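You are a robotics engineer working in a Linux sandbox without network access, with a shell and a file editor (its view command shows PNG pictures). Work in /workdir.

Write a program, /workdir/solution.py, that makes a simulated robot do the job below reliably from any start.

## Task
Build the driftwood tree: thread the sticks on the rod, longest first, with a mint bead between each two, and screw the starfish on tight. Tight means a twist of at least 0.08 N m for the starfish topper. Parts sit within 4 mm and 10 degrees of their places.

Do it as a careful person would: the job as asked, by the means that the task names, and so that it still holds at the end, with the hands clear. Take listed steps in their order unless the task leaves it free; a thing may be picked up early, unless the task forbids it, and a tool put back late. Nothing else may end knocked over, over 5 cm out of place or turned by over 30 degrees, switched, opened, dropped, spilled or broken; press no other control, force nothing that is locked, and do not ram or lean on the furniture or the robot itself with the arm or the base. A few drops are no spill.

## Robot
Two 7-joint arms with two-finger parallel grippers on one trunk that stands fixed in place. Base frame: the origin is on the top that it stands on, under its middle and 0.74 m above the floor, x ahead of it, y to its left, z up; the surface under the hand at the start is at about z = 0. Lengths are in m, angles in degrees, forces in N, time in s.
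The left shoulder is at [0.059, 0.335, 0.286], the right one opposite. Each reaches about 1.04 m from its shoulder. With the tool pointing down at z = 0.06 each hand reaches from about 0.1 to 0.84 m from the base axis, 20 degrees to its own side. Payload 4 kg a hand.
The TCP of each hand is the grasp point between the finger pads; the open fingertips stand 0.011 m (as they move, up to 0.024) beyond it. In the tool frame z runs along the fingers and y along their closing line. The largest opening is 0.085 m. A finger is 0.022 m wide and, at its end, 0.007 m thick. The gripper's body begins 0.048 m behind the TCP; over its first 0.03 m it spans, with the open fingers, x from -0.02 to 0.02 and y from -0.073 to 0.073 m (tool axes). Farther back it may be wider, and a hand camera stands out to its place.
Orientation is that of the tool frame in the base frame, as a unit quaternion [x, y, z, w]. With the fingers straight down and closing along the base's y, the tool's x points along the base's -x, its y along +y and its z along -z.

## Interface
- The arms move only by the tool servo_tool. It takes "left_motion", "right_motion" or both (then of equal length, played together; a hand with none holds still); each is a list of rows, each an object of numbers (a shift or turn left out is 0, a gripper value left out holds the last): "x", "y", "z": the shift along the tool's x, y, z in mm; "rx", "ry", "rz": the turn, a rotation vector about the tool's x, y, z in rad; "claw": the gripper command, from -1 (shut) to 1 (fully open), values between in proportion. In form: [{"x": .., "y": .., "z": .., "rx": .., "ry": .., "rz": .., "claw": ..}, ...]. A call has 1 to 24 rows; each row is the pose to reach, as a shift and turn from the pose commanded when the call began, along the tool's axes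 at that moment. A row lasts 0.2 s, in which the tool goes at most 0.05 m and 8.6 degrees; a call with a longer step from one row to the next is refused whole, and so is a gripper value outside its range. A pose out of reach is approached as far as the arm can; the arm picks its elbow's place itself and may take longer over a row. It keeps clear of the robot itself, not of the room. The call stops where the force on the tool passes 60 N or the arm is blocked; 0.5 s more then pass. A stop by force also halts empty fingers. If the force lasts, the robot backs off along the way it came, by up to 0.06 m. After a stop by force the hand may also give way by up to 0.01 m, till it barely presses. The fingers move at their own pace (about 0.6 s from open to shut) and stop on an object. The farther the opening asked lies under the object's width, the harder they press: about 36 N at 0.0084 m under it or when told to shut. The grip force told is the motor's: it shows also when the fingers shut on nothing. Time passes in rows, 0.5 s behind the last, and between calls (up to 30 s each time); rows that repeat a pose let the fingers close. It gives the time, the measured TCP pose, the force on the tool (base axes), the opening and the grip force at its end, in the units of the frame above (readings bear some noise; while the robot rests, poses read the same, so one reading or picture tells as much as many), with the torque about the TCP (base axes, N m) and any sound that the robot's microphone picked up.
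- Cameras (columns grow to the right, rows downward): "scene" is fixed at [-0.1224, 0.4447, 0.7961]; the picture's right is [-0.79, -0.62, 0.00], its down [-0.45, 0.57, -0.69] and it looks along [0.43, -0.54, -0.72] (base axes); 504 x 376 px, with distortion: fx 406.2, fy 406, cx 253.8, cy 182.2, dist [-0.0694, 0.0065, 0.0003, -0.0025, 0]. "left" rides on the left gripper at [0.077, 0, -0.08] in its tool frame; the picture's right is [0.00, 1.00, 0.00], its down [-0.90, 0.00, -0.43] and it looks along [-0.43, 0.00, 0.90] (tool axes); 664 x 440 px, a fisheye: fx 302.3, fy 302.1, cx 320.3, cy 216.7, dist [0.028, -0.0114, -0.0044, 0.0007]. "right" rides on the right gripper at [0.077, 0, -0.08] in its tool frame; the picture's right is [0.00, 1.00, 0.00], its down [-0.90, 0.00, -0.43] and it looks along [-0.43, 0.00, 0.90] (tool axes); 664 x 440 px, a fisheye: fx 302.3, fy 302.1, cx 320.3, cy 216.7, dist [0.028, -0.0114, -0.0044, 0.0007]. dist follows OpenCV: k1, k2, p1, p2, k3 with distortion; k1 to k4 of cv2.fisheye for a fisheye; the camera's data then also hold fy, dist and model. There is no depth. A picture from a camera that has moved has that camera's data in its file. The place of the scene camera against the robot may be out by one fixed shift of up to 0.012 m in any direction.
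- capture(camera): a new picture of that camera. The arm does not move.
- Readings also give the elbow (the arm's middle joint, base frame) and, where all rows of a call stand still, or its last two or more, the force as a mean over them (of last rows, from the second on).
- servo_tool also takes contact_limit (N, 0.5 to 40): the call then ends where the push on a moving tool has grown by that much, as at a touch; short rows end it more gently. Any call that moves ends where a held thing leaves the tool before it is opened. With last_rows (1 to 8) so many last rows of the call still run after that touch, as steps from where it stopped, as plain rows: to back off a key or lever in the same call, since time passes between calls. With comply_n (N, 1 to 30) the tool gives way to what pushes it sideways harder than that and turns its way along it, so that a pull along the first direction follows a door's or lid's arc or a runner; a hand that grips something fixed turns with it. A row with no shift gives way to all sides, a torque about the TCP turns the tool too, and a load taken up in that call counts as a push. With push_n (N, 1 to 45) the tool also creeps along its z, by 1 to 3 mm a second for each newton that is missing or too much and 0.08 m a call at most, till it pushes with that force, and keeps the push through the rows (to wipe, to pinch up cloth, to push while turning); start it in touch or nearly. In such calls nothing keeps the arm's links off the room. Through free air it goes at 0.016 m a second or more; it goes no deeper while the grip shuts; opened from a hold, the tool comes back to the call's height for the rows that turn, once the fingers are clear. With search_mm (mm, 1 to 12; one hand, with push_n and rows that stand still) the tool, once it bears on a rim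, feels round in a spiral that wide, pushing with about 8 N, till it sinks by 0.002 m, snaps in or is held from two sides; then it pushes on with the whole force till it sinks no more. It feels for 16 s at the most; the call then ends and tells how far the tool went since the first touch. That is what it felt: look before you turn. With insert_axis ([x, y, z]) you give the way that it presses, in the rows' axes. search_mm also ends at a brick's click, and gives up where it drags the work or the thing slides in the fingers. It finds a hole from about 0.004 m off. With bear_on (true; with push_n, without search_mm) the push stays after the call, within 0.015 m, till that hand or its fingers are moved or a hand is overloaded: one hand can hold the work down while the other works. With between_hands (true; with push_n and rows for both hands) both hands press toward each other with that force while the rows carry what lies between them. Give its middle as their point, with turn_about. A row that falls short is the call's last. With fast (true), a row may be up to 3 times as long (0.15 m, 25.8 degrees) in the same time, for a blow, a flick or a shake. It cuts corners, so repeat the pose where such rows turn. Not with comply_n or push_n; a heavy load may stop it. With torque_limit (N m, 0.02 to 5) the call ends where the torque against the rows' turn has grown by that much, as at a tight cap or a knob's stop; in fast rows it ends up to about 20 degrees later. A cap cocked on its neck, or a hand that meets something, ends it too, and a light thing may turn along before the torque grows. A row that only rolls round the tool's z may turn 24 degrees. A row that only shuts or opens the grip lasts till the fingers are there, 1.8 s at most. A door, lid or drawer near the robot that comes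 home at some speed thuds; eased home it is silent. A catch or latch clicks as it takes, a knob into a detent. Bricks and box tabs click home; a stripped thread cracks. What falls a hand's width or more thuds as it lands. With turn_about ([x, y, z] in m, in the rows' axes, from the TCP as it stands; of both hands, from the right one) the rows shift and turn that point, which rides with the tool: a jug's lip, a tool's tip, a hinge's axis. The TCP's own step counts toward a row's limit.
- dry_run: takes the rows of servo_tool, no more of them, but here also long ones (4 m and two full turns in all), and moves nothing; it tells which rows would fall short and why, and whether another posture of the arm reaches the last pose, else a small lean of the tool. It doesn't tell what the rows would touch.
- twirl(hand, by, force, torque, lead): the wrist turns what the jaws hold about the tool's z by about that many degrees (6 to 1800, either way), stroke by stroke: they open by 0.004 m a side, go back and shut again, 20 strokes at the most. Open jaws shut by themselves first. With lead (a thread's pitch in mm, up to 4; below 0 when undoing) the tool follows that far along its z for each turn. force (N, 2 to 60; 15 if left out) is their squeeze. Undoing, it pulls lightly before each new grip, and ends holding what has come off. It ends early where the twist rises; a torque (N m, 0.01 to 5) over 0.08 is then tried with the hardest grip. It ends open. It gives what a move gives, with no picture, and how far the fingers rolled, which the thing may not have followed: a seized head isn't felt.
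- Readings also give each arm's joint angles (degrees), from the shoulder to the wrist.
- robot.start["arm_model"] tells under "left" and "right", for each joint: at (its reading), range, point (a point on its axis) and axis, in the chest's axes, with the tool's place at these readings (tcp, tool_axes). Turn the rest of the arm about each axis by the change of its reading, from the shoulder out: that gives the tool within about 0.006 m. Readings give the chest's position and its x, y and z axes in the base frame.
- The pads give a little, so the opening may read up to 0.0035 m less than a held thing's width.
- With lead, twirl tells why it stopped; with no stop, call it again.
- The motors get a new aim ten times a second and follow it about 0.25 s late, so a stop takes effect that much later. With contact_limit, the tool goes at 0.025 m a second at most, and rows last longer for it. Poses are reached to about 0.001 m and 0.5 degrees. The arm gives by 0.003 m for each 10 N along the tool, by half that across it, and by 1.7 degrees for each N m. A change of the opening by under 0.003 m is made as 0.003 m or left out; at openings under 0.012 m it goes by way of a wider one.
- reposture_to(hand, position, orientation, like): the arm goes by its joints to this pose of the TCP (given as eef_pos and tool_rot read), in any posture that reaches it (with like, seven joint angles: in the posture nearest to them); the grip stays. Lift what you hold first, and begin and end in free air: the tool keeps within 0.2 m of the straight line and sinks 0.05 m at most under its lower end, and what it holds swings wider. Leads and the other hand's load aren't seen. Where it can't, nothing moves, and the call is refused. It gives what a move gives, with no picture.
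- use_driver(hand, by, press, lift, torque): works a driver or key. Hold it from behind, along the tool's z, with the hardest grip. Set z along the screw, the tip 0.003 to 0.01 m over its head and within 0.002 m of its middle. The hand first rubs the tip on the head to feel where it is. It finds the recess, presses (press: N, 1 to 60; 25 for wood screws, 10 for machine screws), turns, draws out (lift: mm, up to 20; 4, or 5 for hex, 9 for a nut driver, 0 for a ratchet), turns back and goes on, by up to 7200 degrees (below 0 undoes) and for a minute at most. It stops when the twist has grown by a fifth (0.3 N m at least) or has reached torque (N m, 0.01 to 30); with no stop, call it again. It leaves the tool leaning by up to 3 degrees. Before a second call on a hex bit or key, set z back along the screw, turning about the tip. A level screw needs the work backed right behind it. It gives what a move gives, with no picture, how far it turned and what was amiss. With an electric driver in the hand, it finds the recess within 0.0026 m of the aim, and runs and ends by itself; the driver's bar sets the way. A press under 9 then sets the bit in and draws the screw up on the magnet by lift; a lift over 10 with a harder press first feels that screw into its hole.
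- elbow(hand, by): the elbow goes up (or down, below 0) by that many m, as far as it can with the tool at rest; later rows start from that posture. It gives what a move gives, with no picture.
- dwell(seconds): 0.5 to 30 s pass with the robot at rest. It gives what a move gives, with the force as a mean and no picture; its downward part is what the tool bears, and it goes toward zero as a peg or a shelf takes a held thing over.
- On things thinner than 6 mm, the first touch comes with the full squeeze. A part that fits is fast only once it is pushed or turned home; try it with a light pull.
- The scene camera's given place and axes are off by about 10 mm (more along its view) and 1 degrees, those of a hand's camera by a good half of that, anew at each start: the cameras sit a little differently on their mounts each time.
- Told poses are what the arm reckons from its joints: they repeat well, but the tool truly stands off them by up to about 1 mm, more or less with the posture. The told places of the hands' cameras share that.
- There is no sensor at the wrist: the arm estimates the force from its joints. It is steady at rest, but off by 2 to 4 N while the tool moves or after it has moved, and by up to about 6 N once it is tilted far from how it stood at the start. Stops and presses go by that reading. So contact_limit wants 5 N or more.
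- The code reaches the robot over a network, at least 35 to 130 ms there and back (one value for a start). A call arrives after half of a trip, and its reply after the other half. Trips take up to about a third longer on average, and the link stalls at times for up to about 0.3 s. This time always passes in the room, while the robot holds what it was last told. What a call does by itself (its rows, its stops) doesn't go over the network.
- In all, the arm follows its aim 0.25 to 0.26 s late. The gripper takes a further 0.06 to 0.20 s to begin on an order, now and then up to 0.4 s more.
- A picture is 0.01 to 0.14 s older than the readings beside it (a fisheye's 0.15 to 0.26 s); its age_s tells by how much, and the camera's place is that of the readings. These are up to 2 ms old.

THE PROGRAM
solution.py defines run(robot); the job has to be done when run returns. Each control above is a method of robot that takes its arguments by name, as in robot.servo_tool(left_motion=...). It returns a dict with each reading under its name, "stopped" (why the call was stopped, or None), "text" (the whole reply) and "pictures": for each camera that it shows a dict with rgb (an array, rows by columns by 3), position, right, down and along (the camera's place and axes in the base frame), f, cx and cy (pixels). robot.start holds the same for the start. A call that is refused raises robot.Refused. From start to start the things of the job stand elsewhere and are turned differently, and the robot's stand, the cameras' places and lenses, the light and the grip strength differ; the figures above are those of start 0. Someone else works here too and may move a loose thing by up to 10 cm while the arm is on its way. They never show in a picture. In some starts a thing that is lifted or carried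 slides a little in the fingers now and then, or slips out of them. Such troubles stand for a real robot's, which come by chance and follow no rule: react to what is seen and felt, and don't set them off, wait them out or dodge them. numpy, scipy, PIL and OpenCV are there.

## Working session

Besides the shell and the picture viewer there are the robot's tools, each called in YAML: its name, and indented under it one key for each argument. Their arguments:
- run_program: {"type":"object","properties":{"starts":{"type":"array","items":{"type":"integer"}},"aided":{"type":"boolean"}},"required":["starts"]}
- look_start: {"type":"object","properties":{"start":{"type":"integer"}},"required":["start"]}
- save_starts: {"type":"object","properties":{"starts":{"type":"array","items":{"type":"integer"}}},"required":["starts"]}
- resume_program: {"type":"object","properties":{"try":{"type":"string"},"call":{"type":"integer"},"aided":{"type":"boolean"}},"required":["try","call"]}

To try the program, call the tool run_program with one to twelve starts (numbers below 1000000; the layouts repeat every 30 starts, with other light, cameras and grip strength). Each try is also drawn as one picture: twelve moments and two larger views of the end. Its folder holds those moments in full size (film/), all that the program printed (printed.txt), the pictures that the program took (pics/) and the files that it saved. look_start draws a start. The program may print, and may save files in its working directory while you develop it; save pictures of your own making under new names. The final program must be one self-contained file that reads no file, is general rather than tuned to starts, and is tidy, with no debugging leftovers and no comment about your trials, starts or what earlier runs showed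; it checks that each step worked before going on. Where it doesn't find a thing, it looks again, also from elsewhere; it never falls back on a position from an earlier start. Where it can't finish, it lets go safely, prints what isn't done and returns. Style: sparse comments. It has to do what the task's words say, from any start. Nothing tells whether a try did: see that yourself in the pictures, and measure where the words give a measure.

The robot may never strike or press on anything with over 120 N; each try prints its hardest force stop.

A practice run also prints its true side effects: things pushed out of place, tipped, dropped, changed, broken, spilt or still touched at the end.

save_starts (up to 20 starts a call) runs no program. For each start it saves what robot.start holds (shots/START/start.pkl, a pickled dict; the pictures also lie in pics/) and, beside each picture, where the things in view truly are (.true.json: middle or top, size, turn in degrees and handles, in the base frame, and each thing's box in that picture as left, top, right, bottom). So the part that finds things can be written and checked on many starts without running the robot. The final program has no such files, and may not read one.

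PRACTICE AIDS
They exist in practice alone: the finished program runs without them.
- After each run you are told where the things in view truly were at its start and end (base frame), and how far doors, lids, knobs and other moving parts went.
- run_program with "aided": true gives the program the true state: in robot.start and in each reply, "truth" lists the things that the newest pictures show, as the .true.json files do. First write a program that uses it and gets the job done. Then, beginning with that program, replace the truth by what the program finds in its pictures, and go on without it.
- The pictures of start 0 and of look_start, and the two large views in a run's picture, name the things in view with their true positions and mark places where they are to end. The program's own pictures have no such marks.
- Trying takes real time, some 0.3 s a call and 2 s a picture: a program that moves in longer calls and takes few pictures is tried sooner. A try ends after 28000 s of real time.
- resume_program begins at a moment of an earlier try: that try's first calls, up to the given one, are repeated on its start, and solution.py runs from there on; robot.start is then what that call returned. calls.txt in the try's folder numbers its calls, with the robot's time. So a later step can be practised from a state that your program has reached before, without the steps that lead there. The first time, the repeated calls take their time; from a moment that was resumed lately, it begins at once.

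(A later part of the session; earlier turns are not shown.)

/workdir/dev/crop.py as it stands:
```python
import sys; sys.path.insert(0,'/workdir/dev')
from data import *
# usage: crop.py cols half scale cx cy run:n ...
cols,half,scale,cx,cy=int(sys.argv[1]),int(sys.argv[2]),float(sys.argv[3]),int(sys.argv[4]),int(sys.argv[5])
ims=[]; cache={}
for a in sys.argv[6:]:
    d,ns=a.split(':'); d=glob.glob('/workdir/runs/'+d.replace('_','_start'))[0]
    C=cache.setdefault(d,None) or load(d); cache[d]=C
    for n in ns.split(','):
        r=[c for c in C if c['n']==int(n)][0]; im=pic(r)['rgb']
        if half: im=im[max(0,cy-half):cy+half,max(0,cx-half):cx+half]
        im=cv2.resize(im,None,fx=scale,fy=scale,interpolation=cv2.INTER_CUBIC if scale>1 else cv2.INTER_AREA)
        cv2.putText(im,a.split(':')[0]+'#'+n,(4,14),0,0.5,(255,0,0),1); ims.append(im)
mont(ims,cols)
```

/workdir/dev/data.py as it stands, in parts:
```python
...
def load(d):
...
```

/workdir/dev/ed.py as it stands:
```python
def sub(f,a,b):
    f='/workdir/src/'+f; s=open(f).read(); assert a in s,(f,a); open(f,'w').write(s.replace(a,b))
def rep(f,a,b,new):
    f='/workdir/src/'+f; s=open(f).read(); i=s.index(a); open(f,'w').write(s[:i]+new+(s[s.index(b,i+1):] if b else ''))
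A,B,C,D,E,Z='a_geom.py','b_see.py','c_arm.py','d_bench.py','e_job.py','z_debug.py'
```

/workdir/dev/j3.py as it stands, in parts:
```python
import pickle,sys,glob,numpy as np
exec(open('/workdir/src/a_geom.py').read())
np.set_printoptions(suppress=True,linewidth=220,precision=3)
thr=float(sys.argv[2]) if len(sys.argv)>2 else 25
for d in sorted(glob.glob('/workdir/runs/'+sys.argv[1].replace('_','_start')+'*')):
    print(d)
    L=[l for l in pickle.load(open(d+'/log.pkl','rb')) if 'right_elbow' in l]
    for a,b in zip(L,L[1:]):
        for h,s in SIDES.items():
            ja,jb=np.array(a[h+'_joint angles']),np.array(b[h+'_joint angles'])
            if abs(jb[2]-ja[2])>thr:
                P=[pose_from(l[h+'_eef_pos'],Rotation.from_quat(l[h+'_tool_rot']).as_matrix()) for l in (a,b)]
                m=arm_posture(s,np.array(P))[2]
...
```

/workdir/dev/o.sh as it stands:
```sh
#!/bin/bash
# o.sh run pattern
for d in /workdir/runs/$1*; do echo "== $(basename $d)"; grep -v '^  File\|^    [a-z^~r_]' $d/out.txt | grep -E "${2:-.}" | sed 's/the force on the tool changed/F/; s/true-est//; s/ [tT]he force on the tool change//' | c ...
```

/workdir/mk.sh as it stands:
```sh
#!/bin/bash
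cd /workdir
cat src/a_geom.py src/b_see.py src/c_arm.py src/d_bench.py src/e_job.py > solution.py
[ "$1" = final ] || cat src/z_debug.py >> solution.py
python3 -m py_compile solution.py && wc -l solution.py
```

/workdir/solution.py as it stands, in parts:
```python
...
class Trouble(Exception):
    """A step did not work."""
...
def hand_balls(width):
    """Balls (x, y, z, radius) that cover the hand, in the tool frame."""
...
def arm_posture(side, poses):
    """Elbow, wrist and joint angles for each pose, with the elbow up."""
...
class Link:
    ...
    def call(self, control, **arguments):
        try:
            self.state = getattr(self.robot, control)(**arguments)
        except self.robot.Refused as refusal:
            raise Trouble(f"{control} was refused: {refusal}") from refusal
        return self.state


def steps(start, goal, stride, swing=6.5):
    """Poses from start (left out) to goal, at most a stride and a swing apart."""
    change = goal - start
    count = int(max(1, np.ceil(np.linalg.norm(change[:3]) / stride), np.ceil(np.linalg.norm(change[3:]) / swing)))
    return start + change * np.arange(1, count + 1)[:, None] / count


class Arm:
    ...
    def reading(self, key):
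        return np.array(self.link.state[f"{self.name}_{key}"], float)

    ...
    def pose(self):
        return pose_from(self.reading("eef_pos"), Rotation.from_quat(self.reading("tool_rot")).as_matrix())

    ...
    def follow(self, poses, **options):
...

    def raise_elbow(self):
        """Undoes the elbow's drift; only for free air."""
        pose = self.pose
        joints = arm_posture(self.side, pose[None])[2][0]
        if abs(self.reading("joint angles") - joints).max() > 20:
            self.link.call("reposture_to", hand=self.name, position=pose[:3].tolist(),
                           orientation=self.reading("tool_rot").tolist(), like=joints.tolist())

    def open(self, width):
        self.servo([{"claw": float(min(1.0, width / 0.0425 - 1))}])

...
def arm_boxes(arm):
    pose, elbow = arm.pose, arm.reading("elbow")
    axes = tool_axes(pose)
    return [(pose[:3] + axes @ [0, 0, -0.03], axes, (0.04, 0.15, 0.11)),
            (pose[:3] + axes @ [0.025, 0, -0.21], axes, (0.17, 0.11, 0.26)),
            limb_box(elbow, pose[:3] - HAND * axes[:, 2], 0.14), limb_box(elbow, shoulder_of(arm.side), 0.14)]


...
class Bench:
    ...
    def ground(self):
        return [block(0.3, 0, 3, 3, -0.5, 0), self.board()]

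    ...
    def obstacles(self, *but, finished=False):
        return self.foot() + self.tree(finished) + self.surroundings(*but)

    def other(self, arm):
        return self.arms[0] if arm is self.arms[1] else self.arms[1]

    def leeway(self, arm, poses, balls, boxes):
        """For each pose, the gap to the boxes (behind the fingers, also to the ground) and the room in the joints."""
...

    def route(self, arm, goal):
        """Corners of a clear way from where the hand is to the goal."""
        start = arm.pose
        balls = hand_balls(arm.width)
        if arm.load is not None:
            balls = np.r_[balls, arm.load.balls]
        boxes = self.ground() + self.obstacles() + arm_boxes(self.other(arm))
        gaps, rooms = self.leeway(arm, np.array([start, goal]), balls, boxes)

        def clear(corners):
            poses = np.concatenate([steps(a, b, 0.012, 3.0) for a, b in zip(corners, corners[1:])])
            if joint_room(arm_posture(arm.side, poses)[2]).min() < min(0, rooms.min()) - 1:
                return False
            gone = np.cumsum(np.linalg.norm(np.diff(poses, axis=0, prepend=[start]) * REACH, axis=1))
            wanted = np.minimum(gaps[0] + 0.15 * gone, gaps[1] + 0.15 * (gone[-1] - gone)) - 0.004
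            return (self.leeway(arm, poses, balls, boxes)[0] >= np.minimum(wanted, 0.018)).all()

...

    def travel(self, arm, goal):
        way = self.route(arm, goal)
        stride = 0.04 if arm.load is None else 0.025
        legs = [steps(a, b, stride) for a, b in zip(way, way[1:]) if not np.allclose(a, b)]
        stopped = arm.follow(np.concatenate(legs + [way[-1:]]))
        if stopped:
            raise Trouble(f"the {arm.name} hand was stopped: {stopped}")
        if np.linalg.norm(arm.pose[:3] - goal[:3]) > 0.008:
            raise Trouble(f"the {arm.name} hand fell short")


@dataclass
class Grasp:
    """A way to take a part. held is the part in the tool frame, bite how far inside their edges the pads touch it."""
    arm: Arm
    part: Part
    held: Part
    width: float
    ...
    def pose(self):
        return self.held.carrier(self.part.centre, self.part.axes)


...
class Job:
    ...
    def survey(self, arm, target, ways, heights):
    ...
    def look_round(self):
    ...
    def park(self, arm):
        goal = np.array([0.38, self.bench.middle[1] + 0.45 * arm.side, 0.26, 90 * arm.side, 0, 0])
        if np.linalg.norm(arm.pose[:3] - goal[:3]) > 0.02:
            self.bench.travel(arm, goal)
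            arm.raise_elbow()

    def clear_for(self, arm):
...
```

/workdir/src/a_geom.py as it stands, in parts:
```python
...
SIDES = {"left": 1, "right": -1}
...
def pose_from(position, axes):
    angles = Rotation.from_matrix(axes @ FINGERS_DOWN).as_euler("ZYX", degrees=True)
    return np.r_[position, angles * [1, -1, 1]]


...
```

```bash
cd /workdir && cp -r src src_v2 && python3 - <<'E'
import sys; sys.path.insert(0,'dev')
from ed import *
rep(C,"    def raise_elbow(self):","    def open(self",'''    def raise_elbow(self):
        """Undoes the sideways drift that the elbow picks up as the hand moves."""
        highest = arm_posture(self.side, self.pose[None])[0][0]
        if np.linalg.norm(self.reading("elbow") - highest) > 0.05:
            self.link.call("elbow", hand=self.name, by=0.2)

''')
rep(D,"    def travel(self",None,'''    def travel(self, arm, goal):
        way = self.route(arm, goal)
        stride = 0.04 if arm.load is None else 0.025
        poses = np.concatenate([steps(a, b, stride) for a, b in zip(way, way[1:]) if not np.allclose(a, b)] + [way[-1:]])
        joints = arm_posture(arm.side, np.r_[way[:1], poses])[2]
        swing = np.cumsum(abs(np.diff(joints, axis=0)).max(1))
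        stages = np.ceil(swing / (swing[-1] + 1) * np.ceil(swing[-1] / 50))
        for stage in np.unique(stages):
            arm.raise_elbow()
            stopped = arm.follow(poses[stages == stage])
            if stopped:
                raise Trouble(f"the {arm.name} hand was stopped: {stopped}")
        if np.linalg.norm(arm.pose[:3] - goal[:3]) > 0.008:
            raise Trouble(f"the {arm.name} hand fell short")


''')
E
./mk.sh; cat >> solution.py <<'E'

def FAKE(job):
    def build():
        for _ in range(2): job.look_round()
        for arm in job.arms:
            job.survey(arm, np.r_[job.bench.middle+[-0.045,0.21*arm.side],0.02], np.arange(45,405,90)+80,(0.2,0.27,0.34))
    job.build=build
E
```

```text
1536 solution.py
```

run_program:
  starts: [88,87]
  aided: true

```text
start 88: the program ran to its end; ended at 260 s after 175 calls; force stops 0; side effects: none; picture: runs/023_start88/film.png
truly, at the start (base frame, m): driftwood stick middle [0.243, 0.245, 0.019], turned -88.0 degrees; mint barrel bead middle [0.326, -0.137, 0.02], turned 75.0 degrees; driftwood stick middle [0.187, -0.185, 0.019], turned -92.0 degrees; mint barrel bead middle [0.308, -0.21, 0.02], turned -90.0 degrees; driftwood stick middle [0.359, 0.235, 0.019], turned -93.0 degrees; mint barrel bead middle [0.308, -0.265, 0.02], turned -90.0 degrees; driftwood stick middle [0.183, 0.23, 0.019], turned -87.0 degrees; mint barrel bead middle [0.363, -0.18, 0.02], turned -90.0 degrees; driftwood stick middle [0.248, -0.205, 0.019], turned -86.0 degrees; mint barrel bead middle [0.363, -0.24, 0.02], turned -90.0 degrees; driftwood stick middle [0.301, 0.18, 0.019], turned -93.0 degrees; starfish topper middle [0.283, -0.08, 0.044], turned 176.0 degrees;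 driftwood tree leaflet middle [0.518, 0.003, 0.133], turned -88.0 degrees; slate tree foot middle [0.268, 0.03, 0.115], turned -90.0 degrees; driftwood project board middle [0.268, 0.03, 0.011], turned -90.0 degrees
truly, at the end (base frame, m): driftwood stick middle [0.243, 0.245, 0.019], turned -88.0 degrees; mint barrel bead middle [0.326, -0.137, 0.02], turned 75.0 degrees; driftwood stick middle [0.187, -0.185, 0.019], turned -92.0 degrees; mint barrel bead middle [0.308, -0.21, 0.02], turned -90.0 degrees; driftwood stick middle [0.359, 0.235, 0.019], turned -93.0 degrees; mint barrel bead middle [0.308, -0.265, 0.02], turned -90.0 degrees; driftwood stick middle [0.183, 0.23, 0.019], turned -87.0 degrees; mint barrel bead middle [0.363, -0.18, 0.02], turned -90.0 degrees; driftwood stick middle [0.248, -0.205, 0.019], turned -86.0 degrees; mint barrel bead middle [0.363, -0.24, 0.02], turned -90.0 degrees; driftwood stick middle [0.301, 0.18, 0.019], turned -93.0 degrees; starfish topper middle [0.283, -0.08, 0.044], turned 176.0 degrees
  #99 stock bea22(94,-210) bea22(39,-239) bea22(39,-294) bea22(57,-167) bea22(94,-270) sta54(14,-110) sti65(33,149) sti90(-20,-234) sti115(-84,200) st
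The tree is built and the starfish is tight.

start 87: the program ran to its end; ended at 204 s after 133 calls; force stops 0; side effects: none; picture: runs/023_start87/film.png
truly, at the start (base frame, m): driftwood stick middle [0.343, 0.345, 0.019], turned -88.0 degrees; mint barrel bead middle [0.399, -0.053, 0.02], turned -69.0 degrees; driftwood stick middle [0.287, -0.085, 0.019], turned -92.0 degrees; mint barrel bead middle [0.408, -0.11, 0.02], turned -90.0 degrees; driftwood stick middle [0.459, 0.335, 0.019], turned -93.0 degrees; mint barrel bead middle [0.408, -0.165, 0.02], turned -90.0 degrees; driftwood stick middle [0.283, 0.33, 0.019], turned -87.0 degrees; mint barrel bead middle [0.463, -0.08, 0.02], turned -90.0 degrees; driftwood stick middle [0.348, -0.105, 0.019], turned -86.0 degrees; mint barrel bead middle [0.463, -0.14, 0.02], turned -90.0 degrees; driftwood stick middle [0.401, 0.28, 0.019], turned -93.0 degrees; starfish topper middle [0.377, 0.013, 0.044], turned 79.0 degrees; slate tree foot middle [0.368, 0.13, 0.115], turned -90.0 degrees; driftwood tree leaflet middle [0.625, 0.15, 0.133], turned -88.0 degrees; driftwood project board middle [0.368, 0.13, 0.011], turned -90.0 degrees
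truly, at the end (base frame, m): driftwood stick middle [0.343, 0.345, 0.019], turned -88.0 degrees; mint barrel bead middle [0.399, -0.053, 0.02], turned -69.0 degrees; driftwood stick middle [0.287, -0.085, 0.019], turned -92.0 degrees; mint barrel bead middle [0.408, -0.11, 0.02], turned -90.0 degrees; driftwood stick middle [0.459, 0.335, 0.019], turned -93.0 degrees; mint barrel bead middle [0.408, -0.165, 0.02], turned -90.0 degrees; driftwood stick middle [0.283, 0.33, 0.019], turned -87.0 degrees; mint barrel bead middle [0.463, -0.08, 0.02], turned -90.0 degrees; driftwood stick middle [0.348, -0.105, 0.019], turned -86.0 degrees; mint barrel bead middle [0.463, -0.14, 0.02], turned -90.0 degrees; driftwood stick middle [0.401, 0.28, 0.019], turned -93.0 degrees; starfish topper middle [0.377, 0.013, 0.044], turned 79.0 degrees
  #84 stock bea22(95,-210) bea22(40,-240) bea22(40,-295) bea22(31,-183) bea22(95,-270) sta54(9,-117) sti65(32,150) sti90(-19,-235) sti115(-85,199) sti
The tree is built and the starfish is tight.
```

```bash
cd /workdir && cat > dev/el.py <<'E'
import pickle,sys,glob,numpy as np
exec(open('/workdir/src/a_geom.py').read())
np.set_printoptions(suppress=True,linewidth=220,precision=3)
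for d in sorted(glob.glob('/workdir/runs/'+sys.argv[1].replace('_','_start')+'*')):
    L=[l for l in pickle.load(open(d+'/log.pkl','rb')) if 'right_elbow' in l]
    P=lambda l,h: pose_from(l[h+'_eef_pos'],Rotation.from_quat(l[h+'_tool_rot']).as_matrix())
    D=lambda l,h: np.linalg.norm(arm_posture(SIDES[h],P(l,h)[None])[0][0]-l[h+'_elbow'])
    print(d,'max drift',{h:round(max(D(l,h) for l in L[10:]),3) for h in SIDES},'elbow calls',sum(l['call']=='elbow' for l in L),'R elbow y',min(l['right_elbow'][1] for l in L))
    if len(sys.argv)>2:
      for a,b in zip(L,L[1:]):
        if b['call']=='elbow':
            h=b['args']['hand']
            print(b['n'],h[0],'drift %.3f -> %.3f'%(D(a,h),D(b,h)),'dz %.3f'%(b[h+'_elbow'][2]-a[h+'_elbow'][2]),np.round((P(b,h)-P(a,h))[:3]*1000,1),np.round(a[h+'_joint angles'][:3]),np.round(b[h+'_joint angles'][:3]),'dt %.1f'%(b['time']-a['time']),b['stopped'] or '',[x[:70] for x in b['text'].split('\n') if not x.startswith(('left','right','chest','time'))])
E
python3 dev/el.py 023_88 v | cut -c1-220 | head -50; python3 dev/el.py 023_87
```

```text
/workdir/runs/023_start88 max drift {'left': np.float64(0.245), 'right': np.float64(0.24)} elbow calls 45 R elbow y -0.4769
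4 l drift 0.089 -> 0.052 dz 0.005 [ 0.  -0.2  0.1] [-102.   13. -110.] [-113.    9. -115.] dt 1.2  []
8 l drift 0.051 -> 0.052 dz -0.000 [0. 0. 0.] [-113.    9. -115.] [-113.    9. -115.] dt 1.5  []
10 l drift 0.145 -> 0.105 dz 0.014 [ 0.8 -0.8  0. ] [-156.  -23. -106.] [-162.  -18. -119.] dt 1.3  []
14 r drift 0.097 -> 0.072 dz 0.006 [-0.1  0.1 -0.2] [  4.  19. -55.] [ 10.  16. -45.] dt 1.7  []
23 r drift 0.058 -> 0.006 dz 0.005 [ 0.  -0.5 -0.2] [ 54.  17. -32.] [79. 14.  0.] dt 4.1  []
27 r drift 0.057 -> 0.057 dz 0.001 [0.1 0.2 0.1] [ 75. -10.  40.] [ 75. -10.  40.] dt 0.9  []
29 r drift 0.132 -> 0.064 dz 0.016 [-0.3  0.5 -0.2] [ 90. -19.  73.] [76. -9. 67.] dt 1.4  []
31 r drift 0.137 -> 0.079 dz 0.017 [-0.1  0.4  0.1] [ 97. -22.  96.] [101. -14. 108.] dt 1.3  []
32 l drift 0.106 -> 0.081 dz 0.007 [-0.1  0.   0. ] [-162.  -18. -118.] [-170.  -14. -130.] dt 1.2  []
45 l drift 0.109 -> 0.039 dz 0.007 [-0.1 -0.1  0.6] [ -73.   28. -156.] [ -93.   26. -166.] dt 1.5  []
49 l drift 0.204 -> 0.136 dz 0.006 [-0.1  0.  -0.1] [ -90.   41. -165.] [-104.   40. -168.] dt 1.9  []
53 l drift 0.098 -> 0.059 dz 0.006 [-0.1 -0.3 -1.2] [ -97.   20. -143.] [-111.   18. -151.] dt 1.8  []
55 l drift 0.142 -> 0.101 dz 0.007 [-0.4 -0.8 -0.3] [-114.   26. -145.] [-124.   23. -150.] dt 1.2  []
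59 l drift 0.191 -> 0.045 dz 0.025 [ 0.  -0.1 -0.1] [-125.   29. -140.] [-168.   21. -160.] dt 2.8  []
62 l drift 0.110 -> 0.092 dz 0.005 [-0.2 -0.2  0. ] [-158.  -18. -115.] [-163.  -16. -123.] dt 1.1  []
63 r drift 0.080 -> 0.052 dz 0.004 [ 0.1 -0.1  0. ] [101. -14. 108.] [108. -11. 118.] dt 1.2  []
67 r drift 0.238 -> 0.102 dz 0.035 [0.1 0.  0. ] [114.  32. 148.] [153.  22. 165.] dt 2.6  []
74 r drift 0.130 -> 0.049 dz 0.016 [ 0.4 -0.9  0. ] [123.  17. 123.] [160.   7. 148.] dt 9.5  []
76 l drift 0.092 -> 0.062 dz 0.006 [0.  0.2 0. ] [-163.  -15. -123.] [-175.  -12. -138.] dt 1.3  []
80 l drift 0.053 -> 0.054 dz 0.000 [0.3 0.  1.1] [-137.   16. -149.] [-137.   16. -149.] dt 1.4  []
87 l drift 0.244 -> 0.187 dz 0.017 [ 0.  -0.1  0. ] [-156.   35. -140.] [-168.   30. -143.] dt 1.9  []
89 l drift 0.133 -> 0.078 dz 0.016 [-0.1 -0.3  0.2] [-155.  -21. -109.] [-168.  -14. -130.] dt 1.6  []
93 r drift 0.116 -> 0.088 dz 0.005 [ 0.  -0.1  0. ] [111.  21. 159.] [122.  19. 165.] dt 1.8  []
100 r drift 0.223 -> 0.097 dz 0.036 [ 0.1 -0.1  0. ] [130.  29. 138.] [167.  17. 155.] dt 9.7  []
102 r drift 0.074 -> 0.075 dz -0.001 [-0.1  0.3  0.3] [141.  11. 147.] [141.  12. 148.] dt 0.8  []
104 l drift 0.079 -> 0.079 dz 0.000 [0. 0. 0.] [-168.  -14. -129.] [-168.  -14. -129.] dt 0.9  []
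106 l drift 0.073 -> 0.035 dz 0.005 [0.4 0.2 0.2] [-140.  -10. -110.] [-166.   -5. -142.] dt 1.9  []
116 l drift 0.074 -> 0.074 dz 0.000 [ 0.  -0.1  0. ] [ -95.   15. -135.] [ -95.   15. -135.] dt 0.9  []
118 l drift 0.134 -> 0.033 dz 0.016 [ 0.1  0.2 -0.3] [ -84.   21. -127.] [-121.   14. -150.] dt 2.1  []
122 l drift 0.057 -> 0.057 dz -0.000 [0. 0. 0.] [-109.   13. -134.] [-109.   13. -134.] dt 1.4  []
126 l drift 0.092 -> 0.064 dz 0.006 [-0.1  0.2  0.1] [-127.  -17. -129.] [-137.  -14. -142.] dt 1.8  []
128 l drift 0.070 -> 0.031 dz 0.005 [-0.1  0.   0. ] [-129.  -13. -133.] [-153.  -10. -162.] dt 1.7  []
131 l drift 0.055 -> 0.055 dz 0.000 [0.1 0.1 0. ] [-118.   -9. -134.] [-118.   -9. -134.] dt 0.9  []
133 l drift 0.077 -> 0.042 dz 0.005 [-0.7  1.  -0.1] [-105.  -12. -124.] [-125.   -9. -147.] dt 1.6  []
137 l drift 0.058 -> 0.058 dz 0.000 [0. 0. 0.] [-117.  -12. -141.] [-117.  -12. -141.] dt 1.4  []
142 l drift 0.056 -> 0.056 dz 0.001 [ 0.  -0.2 -0.1] [-153.   -8. -127.] [-153.   -8. -127.] dt 0.9  []
144 l drift 0.099 -> 0.077 dz 0.005 [-0.3 -0.1  0.2] [-162.  -16. -120.] [-168.  -14. -130.] dt 1.3  []
149 r drift 0.092 -> 0.068 dz 0.006 [-0.1  0.1  0. ] [167. -18. 121.] [173. -16. 130.] dt 1.7  []
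153 r drift 0.115 -> 0.087 dz 0.005 [ 0.1  0.  -0.1] [141.  18. 148.] [152.  15. 156.] dt 1.8  []
155 r drift 0.151 -> 0.080 dz 0.016 [ 0.4 -0.2  0.2] [135.  21. 143.] [161.  15. 159.] dt 1.7  []
157 r drift 0.159 -> 0.085 dz 0.017 [-0.3  0.  -0.1] [140.  22. 143.] [166.  16. 159.] dt 1.7  []
159 r drift 0.163 -> 0.099 dz 0.016 [0.2 0.1 0.1] [144.  22. 140.] [165.  16. 152.] dt 1.5  []
161 r drift 0.158 -> 0.099 dz 0.016 [-0.1  0.  -0.1] [140.  21. 126.] [157.  14. 136.] dt 1.4  []
163 r drift 0.126 -> 0.047 dz 0.016 [ 0.   0.  -0.1] [128.  16. 103.] [136.   5. 102.] dt 1.6  []
167 r drift 0.146 -> 0.057 dz 0.024 [-0.3  0.7  0. ] [104.  23.  78.] [84. 13. 48.] dt 2.5  []
/workdir/runs/023_start87 max drift {'left': np.float64(0.082), 'right': np.float64(0.093)} elbow calls 11 R elbow y -0.3478
```

```bash
cd /workdir && cat > dev/fk.py <<'E'
import pickle,sys,glob,numpy as np
exec(open('/workdir/src/a_geom.py').read())
np.set_printoptions(suppress=True,linewidth=220,precision=3)
def make_fk(M):
    J=M['joints']
    def fk(q):
        R=np.eye(3); t=np.zeros(3); ax=[]; pt=[]
        for j,a in zip(J,q):
            ax.append(R@j['axis']); pt.append(R@j['point']+t)
            r=Rotation.from_rotvec(np.radians(a-j['at'])*np.array(j['axis'])).as_matrix(); p=np.array(j['point'])
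            t=t+R@(p-r@p); R=R@r
        return R@M['tcp']+t,R@np.array(M['tool_axes']).T,np.array(ax),np.array(pt)
    return fk
P=lambda l,h: pose_from(l[h+'_eef_pos'],Rotation.from_quat(l[h+'_tool_rot']).as_matrix())
if __name__=='__main__':
    out=[]
    for d in sorted(glob.glob('/workdir/runs/022*')):
        L=[l for l in pickle.load(open(d+'/log.pkl','rb')) if 'right_elbow' in l]
        for h,s in SIDES.items():
            fk=make_fk(L[0]['arm_model'][h])
            for l in L:
                if h+'_motion' in l['args'] and 'travel' in l['where']:
                    q=np.array(l[h+'_joint angles']); m=arm_posture(s,P(l,h)[None])[2][0]
                    dev=fk((q+m)/2)[0]-(fk(q)[0]+fk(m)[0])/2
                    out.append((abs(q-m).max(),np.linalg.norm(dev)*1000,dev[2]*1000))
    out=np.array(out)
    for lo in range(0,100,10):
        k=(out[:,0]>=lo)&(out[:,0]<lo+10)
        if k.any(): print(lo,k.sum(),np.median(out[k,1]).round(1),out[k,1].max().round(1),out[k,2].min().round(1))
E
python3 - <<'E'
import pickle
L=pickle.load(open('/workdir/runs/022_start88/log.pkl','rb'))
print(L[0]['arm_model']['right'])
E
python3 dev/fk.py
```

```text
{'at': [-17.1, 29.68, -52.24, 82.08, 23.48, 79.52, 144.24], 'range': [[-175.0, 175.0], [-126.0, 126.0], [-175.0, 175.0], [2.0, 145.0], [-175.0, 175.0], [-117.0, 117.0], [-175.0, 175.0]], 'point': [[0.06, -0.33, -0.1283], [0.0584, -0.3351, 0.0], [0.1561, -0.3719, 0.1828], [0.2526, -0.3975, 0.3681], [0.4161, -0.2729, 0.333], [0.5007, -0.212, 0.3138], [0.5008, -0.2118, 0.1464]], 'axis': [[0.0, 0.0, 1.0], [0.294, 0.9558, 0.0], [-0.4732, 0.1456, -0.8688], [-0.4765, 0.7873, 0.3914], [-0.7991, -0.5734, 0.1806], [-0.5831, 0.8124, -0.0004], [-0.0014, -0.0004, 1.0]], 'slides': [False, False, False, False, False, False, False], 'tcp':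 [0.501, -0.2118, 0.0043], 'tool_axes': [[-1.0, 0.0017, -0.0014], [0.0017, 1.0, 0.0004], [0.0014, 0.0004, -1.0]]}Traceback (most recent call last):
  File "/workdir/dev/fk.py", line 20, in <module>
    fk=make_fk(L[0]['arm_model'][h])
  File "/workdir/dev/fk.py", line 5, in make_fk
    J=M['joints']
      ~^^^^^^^^^^
KeyError: 'joints'
```

```bash
cd /workdir && sed -i "s/    J=M\['joints'\]/    J=[dict(at=a,point=p,axis=x) for a,p,x in zip(M['at'],M['point'],M['axis'])]/" dev/fk.py && timeout 300 python3 dev/fk.py; python3 - <<'E'
import pickle,glob,numpy as np
for d in sorted(glob.glob('/workdir/runs/022*')):
    L=pickle.load(open(d+'/log.pkl','rb'))
    print({x[:200] for l in L if l['call']=='reposture_to' for x in l['text'].split('\n') if not x.startswith(('left','right','chest','time'))})
E
```

```text
0 178 0.0 0.8 -0.6
10 143 0.6 3.7 -2.5
20 72 1.4 6.5 -5.4
30 30 3.3 18.9 -14.3
40 24 6.8 21.8 -10.7
50 13 8.3 53.9 -38.1
60 5 8.6 16.5 0.3
70 4 27.1 38.9 -21.5
90 1 67.8 67.8 -53.2
{'stops so far: 5', 'hardest press of base, trunk or arm so far: 66 N'}
set()
set()
set()
```

```bash
cd /workdir && python3 - <<'E'
import sys; sys.path.insert(0,'dev')
from ed import *
rep(C,"    def raise_elbow(self):","    def open(self",'''    def raise_elbow(self):
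        """Undoes the sideways drift that the elbow picks up as the hand moves; only for free air."""
        pose = self.pose
        joints = arm_posture(self.side, pose[None])[2][0]
        if abs(self.reading("joint angles") - joints).max() > 16:
            with contextlib.suppress(Trouble):
                self.link.call("reposture_to", hand=self.name, position=pose[:3].tolist(),
                               orientation=self.reading("tool_rot").tolist(), like=joints.tolist())

''')
rep(D,"    def route(self","        def clear(corners)",'''    def clearance(self, arm, poses):
        """The leeway of the hand as it is, with its load, from everything."""
        balls = hand_balls(arm.width)
        if arm.load is not None:
            balls = np.r_[balls, arm.load.balls]
        return self.leeway(arm, poses, balls, self.ground() + self.obstacles() + arm_boxes(self.other(arm)))

    def route(self, arm, goal):
        """Corners of a clear way from where the hand is to the goal."""
        start = arm.pose
        gaps, rooms = self.clearance(arm, np.array([start, goal]))

''')
sub(D,"(self.leeway(arm, poses, balls, boxes)[0] >= np.minimum","(self.clearance(arm, poses)[0] >= np.minimum")
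rep(D,"    def travel(self",None,'''    def travel(self, arm, goal):
        """Goes to a pose in stages, short enough to keep the elbow in its place."""
        way = self.route(arm, goal)
        stride = 0.04 if arm.load is None else 0.025
        poses = np.concatenate([steps(a, b, stride) for a, b in zip(way, way[1:]) if not np.allclose(a, b)] + [way[-1:]])
        swing = np.cumsum(abs(np.diff(arm_posture(arm.side, np.r_[way[:1], poses])[2], axis=0)).max(1))
        stages = swing * np.ceil(swing[-1] / 45) // (swing[-1] + 1)
        for stage in np.unique(stages):
            if self.clearance(arm, arm.pose[None])[0][0] > 0.016:
                arm.raise_elbow()
            stopped = arm.follow(poses[stages == stage])
            if arm.load is not None and arm.slipped:
                raise Trouble(f"the {arm.load.kind} slipped out of the fingers")
            if stopped:
                raise Trouble(f"the {arm.name} hand was stopped: {stopped}")
        if np.linalg.norm(arm.pose[:3] - goal[:3]) > 0.008:
            raise Trouble(f"the {arm.name} hand fell short")


''')
sub(E,"""            self.bench.travel(arm, goal)
            arm.raise_elbow()
""","""            self.bench.travel(arm, goal)
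""")
E
./mk.sh; cat >> solution.py <<'E'

def FAKE(job):
    def build():
        for _ in range(2): job.look_round()
        for arm in job.arms:
            job.survey(arm, np.r_[job.bench.middle+[-0.045,0.21*arm.side],0.02], np.arange(45,405,90)+80,(0.2,0.27,0.34))
    job.build=build
E
```

```text
1544 solution.py
```

run_program:
  starts: [88]
  aided: true

```text
start 88: the program ran to its end; ended at 257 s after 167 calls; force stops 0; side effects: none; picture: runs/024_start88/film.png
truly, at the start (base frame, m): driftwood stick middle [0.243, 0.245, 0.019], turned -88.0 degrees; mint barrel bead middle [0.326, -0.137, 0.02], turned 75.0 degrees; driftwood stick middle [0.187, -0.185, 0.019], turned -92.0 degrees; mint barrel bead middle [0.308, -0.21, 0.02], turned -90.0 degrees; driftwood stick middle [0.359, 0.235, 0.019], turned -93.0 degrees; mint barrel bead middle [0.308, -0.265, 0.02], turned -90.0 degrees; driftwood stick middle [0.183, 0.23, 0.019], turned -87.0 degrees; mint barrel bead middle [0.363, -0.18, 0.02], turned -90.0 degrees; driftwood stick middle [0.248, -0.205, 0.019], turned -86.0 degrees; mint barrel bead middle [0.363, -0.24, 0.02], turned -90.0 degrees; driftwood stick middle [0.301, 0.18, 0.019], turned -93.0 degrees; starfish topper middle [0.283, -0.08, 0.044], turned 176.0 degrees; driftwood tree leaflet middle [0.518, 0.003, 0.133], turned -88.0 degrees; slate tree foot middle [0.268, 0.03, 0.115], turned -90.0 degrees; driftwood project board middle [0.268, 0.03, 0.011], turned -90.0 degrees
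truly, at the end (base frame, m): driftwood stick middle [0.243, 0.245, 0.019], turned -88.0 degrees; mint barrel bead middle [0.326, -0.137, 0.02], turned 75.0 degrees; driftwood stick middle [0.187, -0.185, 0.019], turned -92.0 degrees; mint barrel bead middle [0.308, -0.21, 0.02], turned -90.0 degrees; driftwood stick middle [0.359, 0.235, 0.019], turned -93.0 degrees; mint barrel bead middle [0.308, -0.265, 0.02], turned -90.0 degrees; driftwood stick middle [0.183, 0.23, 0.019], turned -87.0 degrees; mint barrel bead middle [0.363, -0.18, 0.02], turned -90.0 degrees; driftwood stick middle [0.248, -0.205, 0.019], turned -86.0 degrees; mint barrel bead middle [0.363, -0.24, 0.02], turned -90.0 degrees; driftwood stick middle [0.301, 0.18, 0.019], turned -93.0 degrees; starfish topper middle [0.283, -0.08, 0.044], turned 176.0 degrees
  #96 stock bea22(94,-210) bea22(39,-240) bea22(39,-295) bea22(56,-167) bea22(94,-270) sta54(14,-110) sti65(32,149) sti90(-20,-235) sti115(-84,199) st
The tree is built and the starfish is tight.
```

```bash
cd /workdir && sed -i "s/=='elbow'/=='reposture_to'/g" dev/el.py && python3 dev/el.py 024_88 v | cut -c1-200 | head -30
```

```text
/workdir/runs/024_start88 max drift {'left': np.float64(0.162), 'right': np.float64(0.07)} elbow calls 31 R elbow y -0.397
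4 l drift 0.091 -> 0.003 dz 0.009 [0.3 0.1 0.1] [-102.   14. -111.] [-8. -5. -3.] dt 5.6  []
7 r drift 0.021 -> 0.004 dz 0.001 [ 0.  -0.1 -0.5] [-43.  -5. -33.] [-7. -5. -2.] dt 2.5  []
11 r drift 0.002 -> 0.001 dz -0.000 [ 0.1 -0.4  0.1] [  4.  -2. -15.] [  4.  -2. -15.] dt 1.3  []
14 r drift 0.041 -> 0.008 dz 0.003 [ 0.3 -0.1  0.3] [ 24.  13. -27.] [44. 11. -2.] dt 2.5  []
25 r drift 0.019 -> 0.006 dz 0.001 [ 0.   0.4 -0.1] [63. -6. 17.] [45. -5.  0.] dt 1.6  []
27 r drift 0.028 -> 0.006 dz 0.001 [-0.5 -0.4  0. ] [52. -8. 21.] [29. -7.  1.] dt 2.0  []
29 r drift 0.010 -> 0.007 dz -0.000 [-0.2  0.1 -0.3] [20. -2. 19.] [ 6. -2.  6.] dt 1.6  []
34 l drift 0.019 -> 0.008 dz 0.001 [ 0.1 -0.1 -0.3] [ 19.   6. -19.] [33.  6. -4.] dt 2.8  []
38 l drift 0.015 -> 0.001 dz -0.000 [ 0.1  0.2 -0.6] [ 27.  -6. -21.] [46. -6. -5.] dt 1.7  []
41 l drift 0.002 -> 0.002 dz 0.000 [0.2 0.1 0.1] [ 47.  -4. -16.] [56. -4. -7.] dt 2.0  []
49 l drift 0.157 -> 0.003 dz 0.007 [-0.2 -0.3 -0.2] [ 75. -40.   7.] [ 42. -38.   0.] dt 2.8  []
54 l drift 0.090 -> 0.005 dz 0.006 [ 0.3 -0.2  0.1] [ 43. -23.  19.] [ 12. -20.   0.] dt 2.1  []
58 l drift 0.069 -> 0.009 dz 0.003 [-0.2  0.   0.1] [ 11. -22.  15.] [-12. -20.   1.] dt 2.3  []
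71 r drift 0.014 -> 0.003 dz -0.000 [-0.2 -0.2  0. ] [-12.  -4. -29.] [16. -5. -4.] dt 8.5  []
80 l drift 0.031 -> 0.008 dz 0.001 [ 0.3 -0.2  0.2] [-10. -13.  13.] [-25. -12.   2.] dt 1.3  []
84 l drift 0.063 -> 0.019 dz 0.002 [-0.1 -0.1  0. ] [-32. -24.  12.] [-47. -23.   3.] dt 2.0  []
89 r drift 0.069 -> 0.013 dz 0.004 [0.1 0.1 0. ] [  0. -19.  20.] [-24. -17.   3.] dt 2.4  []
93 r drift 0.003 -> 0.003 dz 0.000 [0. 0. 0.] [-16.  -1. -17.] [-16.  -1. -17.] dt 2.1  []
97 r drift 0.061 -> 0.002 dz 0.004 [-0.3  0.1 -0.4] [ -8. -14. -27.] [ 27. -13.  -1.] dt 9.2  []
104 l drift 0.009 -> 0.005 dz -0.000 [0.  0.2 0. ] [-18.  -6. -16.] [ 0. -6. -0.] dt 1.6  []
109 l drift 0.068 -> 0.000 dz 0.003 [-0.2  0.1 -0.4] [ -6. -20. -19.] [ 22. -18.  -1.] dt 2.5  []
114 l drift 0.038 -> 0.005 dz 0.001 [-0.2 -0.1 -0.2] [ 53. -13.  16.] [ 33. -12.   0.] dt 1.7  []
119 l drift 0.038 -> 0.007 dz 0.001 [0. 0. 0.] [ 46. -12.  20.] [ 23. -10.   2.] dt 2.4  []
126 l drift 0.008 -> 0.003 dz 0.000 [-0.2  0.2 -0.2] [40.  6. 18.] [28.  6.  4.] dt 1.6  []
132 l drift 0.013 -> 0.002 dz -0.000 [ 0.1  0.  -0.1] [49.  9. 17.] [36.  9.  3.] dt 1.9  []
137 l drift 0.000 -> 0.004 dz -0.000 [0.1 0.  0.1] [ 4.  3. 16.] [-8.  3.  4.] dt 1.4  []
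140 r drift 0.014 -> 0.005 dz 0.000 [ 0.2 -0.3  0. ] [ 8.  6. 27.] [-14.   6.   2.] dt 2.1  []
145 r drift 0.040 -> 0.008 dz 0.002 [-0.1  0.1  0. ] [ 17.  13. -26.] [37. 11. -2.] dt 2.4  []
152 r drift 0.030 -> 0.003 dz 0.000 [-0.2 -0.2  0. ] [  7. -12. -19.] [ 29. -11.  -1.] dt 1.7  []
```

```bash
cd /workdir && python3 - <<'E'
import sys; sys.path.insert(0,'dev')
from data import *
print([(c['n'],c['cam'][0]) for c in load('runs/022_start88')])
E
python3 dev/crop.py 2 0 1 0 0 022_88:124,127,134,146
```

```text
[(5, 'l'), (8, 'r'), (11, 'r'), (13, 'r'), (15, 'r'), (17, 'r'), (21, 'l'), (23, 'l'), (25, 'l'), (27, 'l'), (31, 'r'), (35, 'r'), (47, 'l'), (50, 'l'), (53, 'l'), (57, 'r'), (60, 'r'), (63, 'r'), (67, 'l'), (71, 'l'), (86, 'r'), (90, 'r'), (103, 'r'), (107, 'r'), (114, 'l'), (117, 'l'), (120, 'l'), (124, 'r'), (127, 'r'), (130, 'r'), (133, 'r'), (136, 'r'), (140, 'r'), (143, 'r'), (146, 'r'), (154, 'l'), (157, 'l'), (160, 'l'), (164, 'r'), (167, 'r'), (170, 'r'), (173, 'r'), (176, 'r'), (180, 'r'), (183, 'r'), (186, 'r'), (191, 'l'), (194, 'l'), (197, 'l'), (201, 'r'), (204, 'r'), (207, 'r'), (211, 'l'), (215, 'l'), (218, 'l'), (221, 'l'), (224, 'l'), (227, 'l'), (232, 'r'), (235, 'r'), (238, 'r'), (241, 'r'), (245, 'r'), (248, 'r'), (251, 'r'), (254, 'r')]Traceback (most recent call last):
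  File "/workdir/dev/crop.py", line 10, in <module>
    r=[c for c in C if c['n']==int(n)][0]; im=pic(r)['rgb']
      ~~~~~~~~~~~~~~~~~~~~~~~~~~~~~~~~^^^
IndexError: list index out of range
```

View /workdir/view/a.png

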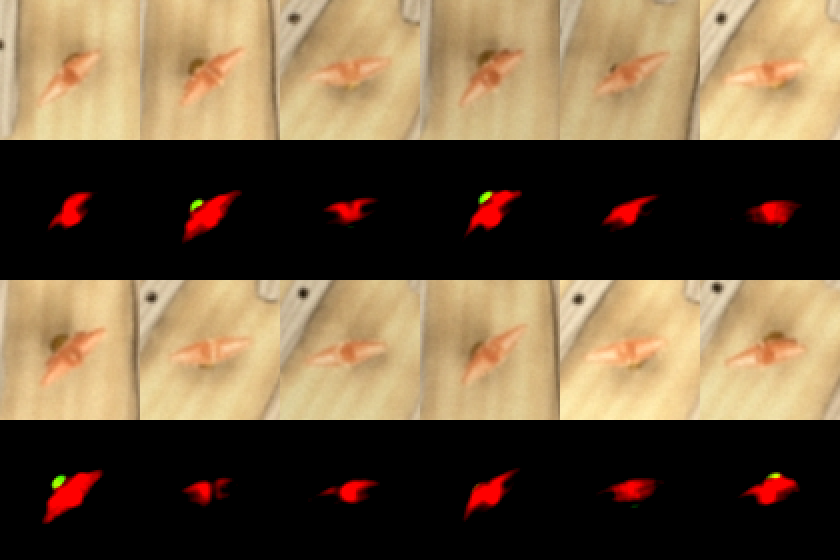

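```bash
cd /workdir && python3 dev/crop.py 2 0 1 0 0 022_88:124,127,136,146
```

```text
(no output)
```

View /workdir/view/a.png

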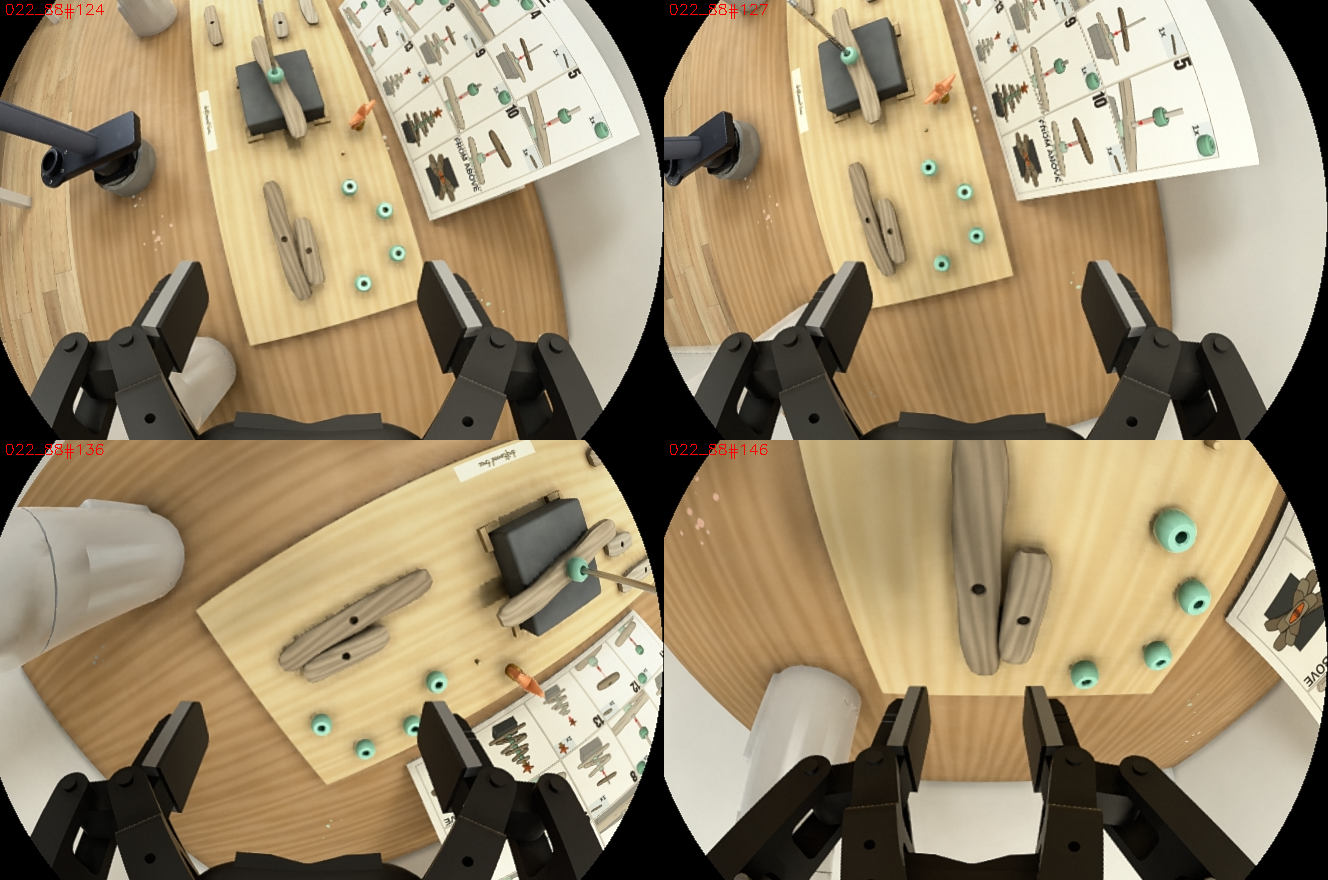

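```bash
cd /workdir && dev/o.sh 022_start82 'TROUBLE|DROP|RESCUE|inspected|fit (bead|stick)|misfit|heard|\{' 170; dev/o.sh 022_start73 'TROUBLE|DROP|RESCUE|inspected|fit (bead|stick)|misfit|heard|\{' 170; dev/o.sh 022_start87 'TROUBLE|DROP|RESCUE|inspected|fit (bead|stick)|misfit|heard|\{' 170
```

```text
== 022_start82
{0: [1, 0.3170430323297286, True], 2: [0, 0.14354332330619968, False], 8: [3, 0.08478273966118562, False], 4: [3, 0.10418433924901434, False], 11: [0, 0.12098531751854942
  fit starfish [410.5  -8.5  44. ] [75.  0.  0.] True misfit 0.12
  #26 RESCUE starfish 0.054 right [-105.   -0.    0.] 0.016 roll 0
  #30 misfit 0.06 [ 0.6 -2.6  0. ]
  fit starfish [215.1   2.9  44. ] [156.   0.   0.] True misfit 0.08
  #75 DROP ['<genexpr>', 'line', 'follow']
  #98 TROUBLE the bead slipped out of the fingers
  fit starfish [215.1   2.7  44. ] [156.   0.   0.] True misfit 0.07
  #152 DROP ['bring_to_rod', 'travel', 'follow']
  #152 TROUBLE the left hand was stopped: FAKE the held thing left the tool
  fit starfish [215.1   2.5  44. ] [-24.   0.   0.] True misfit 0.07
  #226 DROP ['<genexpr>', 'line', 'follow']
  #235 TROUBLE the stick slipped out of the fingers
  fit starfish [211.    0.9  44. ] [131.   0.   0.] True misfit 0.06
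  #255 RESCUE starfish 0.054 right [-139.    5.    0.] 0.054 roll 0
  #258 misfit 0.06 [-0. -1.  0.]
  fit starfish [415.3 -56.7  44. ] [61.  0.  0.] True misfit 0.10
  #290 RESCUE stick 0.14 right [137.  -0.   0.] 0.025 roll 0
  fit starfish [415.4 -56.7  44. ] [61.  0.  0.] True misfit 0.10
  #353 TROUBLE the bead is not between the fingers
  fit starfish [415.5 -56.3  44. ] [61.  0.  0.] True misfit 0.11
  #391 RESCUE stick 0.115 right [-80.  -0.   0.] 0.025 roll 0
  fit starfish [415.3 -57.   44. ] [60.  0.  0.] True misfit 0.10
  #454 TROUBLE the bead is not between the fingers
  fit starfish [415.3 -56.5  44. ] [61.  0.  0.] True misfit 0.12
  fit bead [ 400.  -192.9   21.6] [-117.    0. -130.] False misfit 0.11
  #506 DROP ['<genexpr>', 'line', 'follow']
  fit bead [ 400.  -193.1   23.6] [-42.   0. -25.] False misfit 0.12
  #526 inspected:  [ 1.4  0.4 -3.6] yaw - tilt 0
  #526 RESCUE bead 0.022 right [-132.   15.    0.] 0.022 roll 0
  #529 misfit 0.07 [1.1 0.1 0. ]
  fit starfish [415.1 -57.   44. ] [61.  0.  0.] True misfit 0.11
  #598 misfit 0.04 [-0.3 -2.1  0. ]
  #607 DROP ['bring_to_rod', 'travel', 'follow']
  #607 TROUBLE the right hand was stopped: FAKE the held thing left the tool
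  fit starfish [409.8 -46.2  44. ] [63.  0.  0.] True misfit 0.14
  #631 misfit 0.04 [-0.3 -2.5  0. ]
== 022_start73
{5: [0, 0.4889975236053537, False], 9: [0, 0.6164266819709752, True], 7: [0, 0.3826351642616271, False], 10: [2, 0.3377045602772248, False], 11: [0, 0.3437159530309812, T
  fit starfish [ 330.8 -162.8   44. ] [-23.   0.   0.] True misfit 0.06
  #26 RESCUE stick 0.19 left [88. 15.  0.] 0.025 roll 0
  fit starfish [ 331.1 -162.9   44. ] [158.   0.   0.] True misfit 0.06
  #166 DROP ['bring_to_rod', 'travel', 'follow']
  #166 TROUBLE the right hand was stopped: FAKE the held thing left the tool
  fit starfish [ 331.3 -163.1   44. ] [-22.   0.   0.] True misfit 0.07
  #232 TROUBLE the bead is not between the fingers
  fit starfish [ 330.3 -162.5   44. ] [157.   0.   0.] True misfit 0.10
  fit bead [ 296.3 -219.5   23. ] [-35.   0.  -3.] False misfit 0.07
  #252 RESCUE bead 0.022 left [75.  5.  0.] 0.022 roll 0
  fit starfish [ 331.  -162.9   44. ] [158.   0.   0.] True misfit 0.07
  #299 DROP ['bring_to_rod', 'travel', 'follow']
  #299 TROUBLE the left hand was stopped: FAKE the held thing left the tool
  fit starfish [ 330.9 -162.9   44. ] [157.   0.   0.] True misfit 0.06
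  #337 TROUBLE the right hand was stopped: stopped in row 22 (right hand): the arm was blocked (upper arm on something outside); the commanded pose is now the measured on
  #338 TROUBLE the right hand was stopped: stopped in row 3 (right hand): the arm was blocked (upper arm on something outside); the commanded pose is now the measured one
  #339 TROUBLE the right hand was stopped: stopped in row 3 (right hand): the arm was blocked (upper arm on something outside); the commanded pose is now the measured one
  #353 TROUBLE the right hand was stopped: stopped in row 6 (right hand): the arm was blocked (upper arm on something outside); the commanded pose is now the measured one
  #354 TROUBLE the right hand was stopped: stopped in row 2 (right hand): the arm was blocked (upper arm on something outside); the commanded pose is now the measured one
  fit starfish [ 330.9 -162.8   44. ] [157.   0.   0.] True misfit 0.07
  #375 RESCUE stick 0.09 left [106.  -0.   0.] 0.025 roll 0
  fit starfish [ 330.9 -162.9   44. ] [157.   0.   0.] True misfit 0.07
  #442 DROP ['bring_to_rod', 'travel', 'follow']
  #442 TROUBLE the left hand was stopped: FAKE the held thing left the tool
  fit starfish [ 331.2 -162.9   44. ] [157.   0.   0.] True misfit 0.06
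  #497 DROP ['<genexpr>', 'line', 'follow']
  #511 misfit 0.04 [ 0.1 -0.8  0. ]
  #520 DROP ['bring_to_rod', 'travel', 'follow']
  #520 TROUBLE the right hand was stopped: FAKE the held thing left the tool
  fit starfish [ 309.4 -116.9   44. ] [15.  0.  0.] True misfit 0.06
  #541 RESCUE starfish 0.054 right [105.   5.   0.] 0.054 roll 0
  #544 misfit 0.11 [0.5 0.  0. ]
  fit starfish [325.4 180.7  44. ] [76.  0.  0.] True misfit 0.11
  #581 misfit 0.05 [-0.1  0.7  0. ]
== 022_start87
{6: [1, 0.3261153063890849, True], 8: [3, 0.6774935124439863, True], 1: [0, 0.09039661866871125, False], 3: [2, 0.08759277123333885, True]}
  fit starfish [376.8  13.7  44. ] [80.  0.  0.] True misfit 0.06
  #27 RESCUE starfish 0.054 right [-100.   -5.   -0.] 0.016 roll 0
  #31 misfit 0.04 [ 0.2 -1.6  0. ]
  fit starfish [468.1  51.8  44. ] [15.  0.  0.] True misfit 0.08
  #95 DROP ['bring_to_rod', 'travel', 'follow']
  #95 TROUBLE the right hand was stopped: FAKE the held thing left the tool
  fit starfish [468.2  51.8  44. ] [15.  0.  0.] True misfit 0.08
  #172 DROP ['<genexpr>', 'line', 'follow']
  #235 DROP ['<genexpr>', 'line', 'follow']
  #279 DROP ['<genexpr>', 'line', 'follow']
  #326 misfit 0.06 [-0.9 -0.6  0. ]
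```

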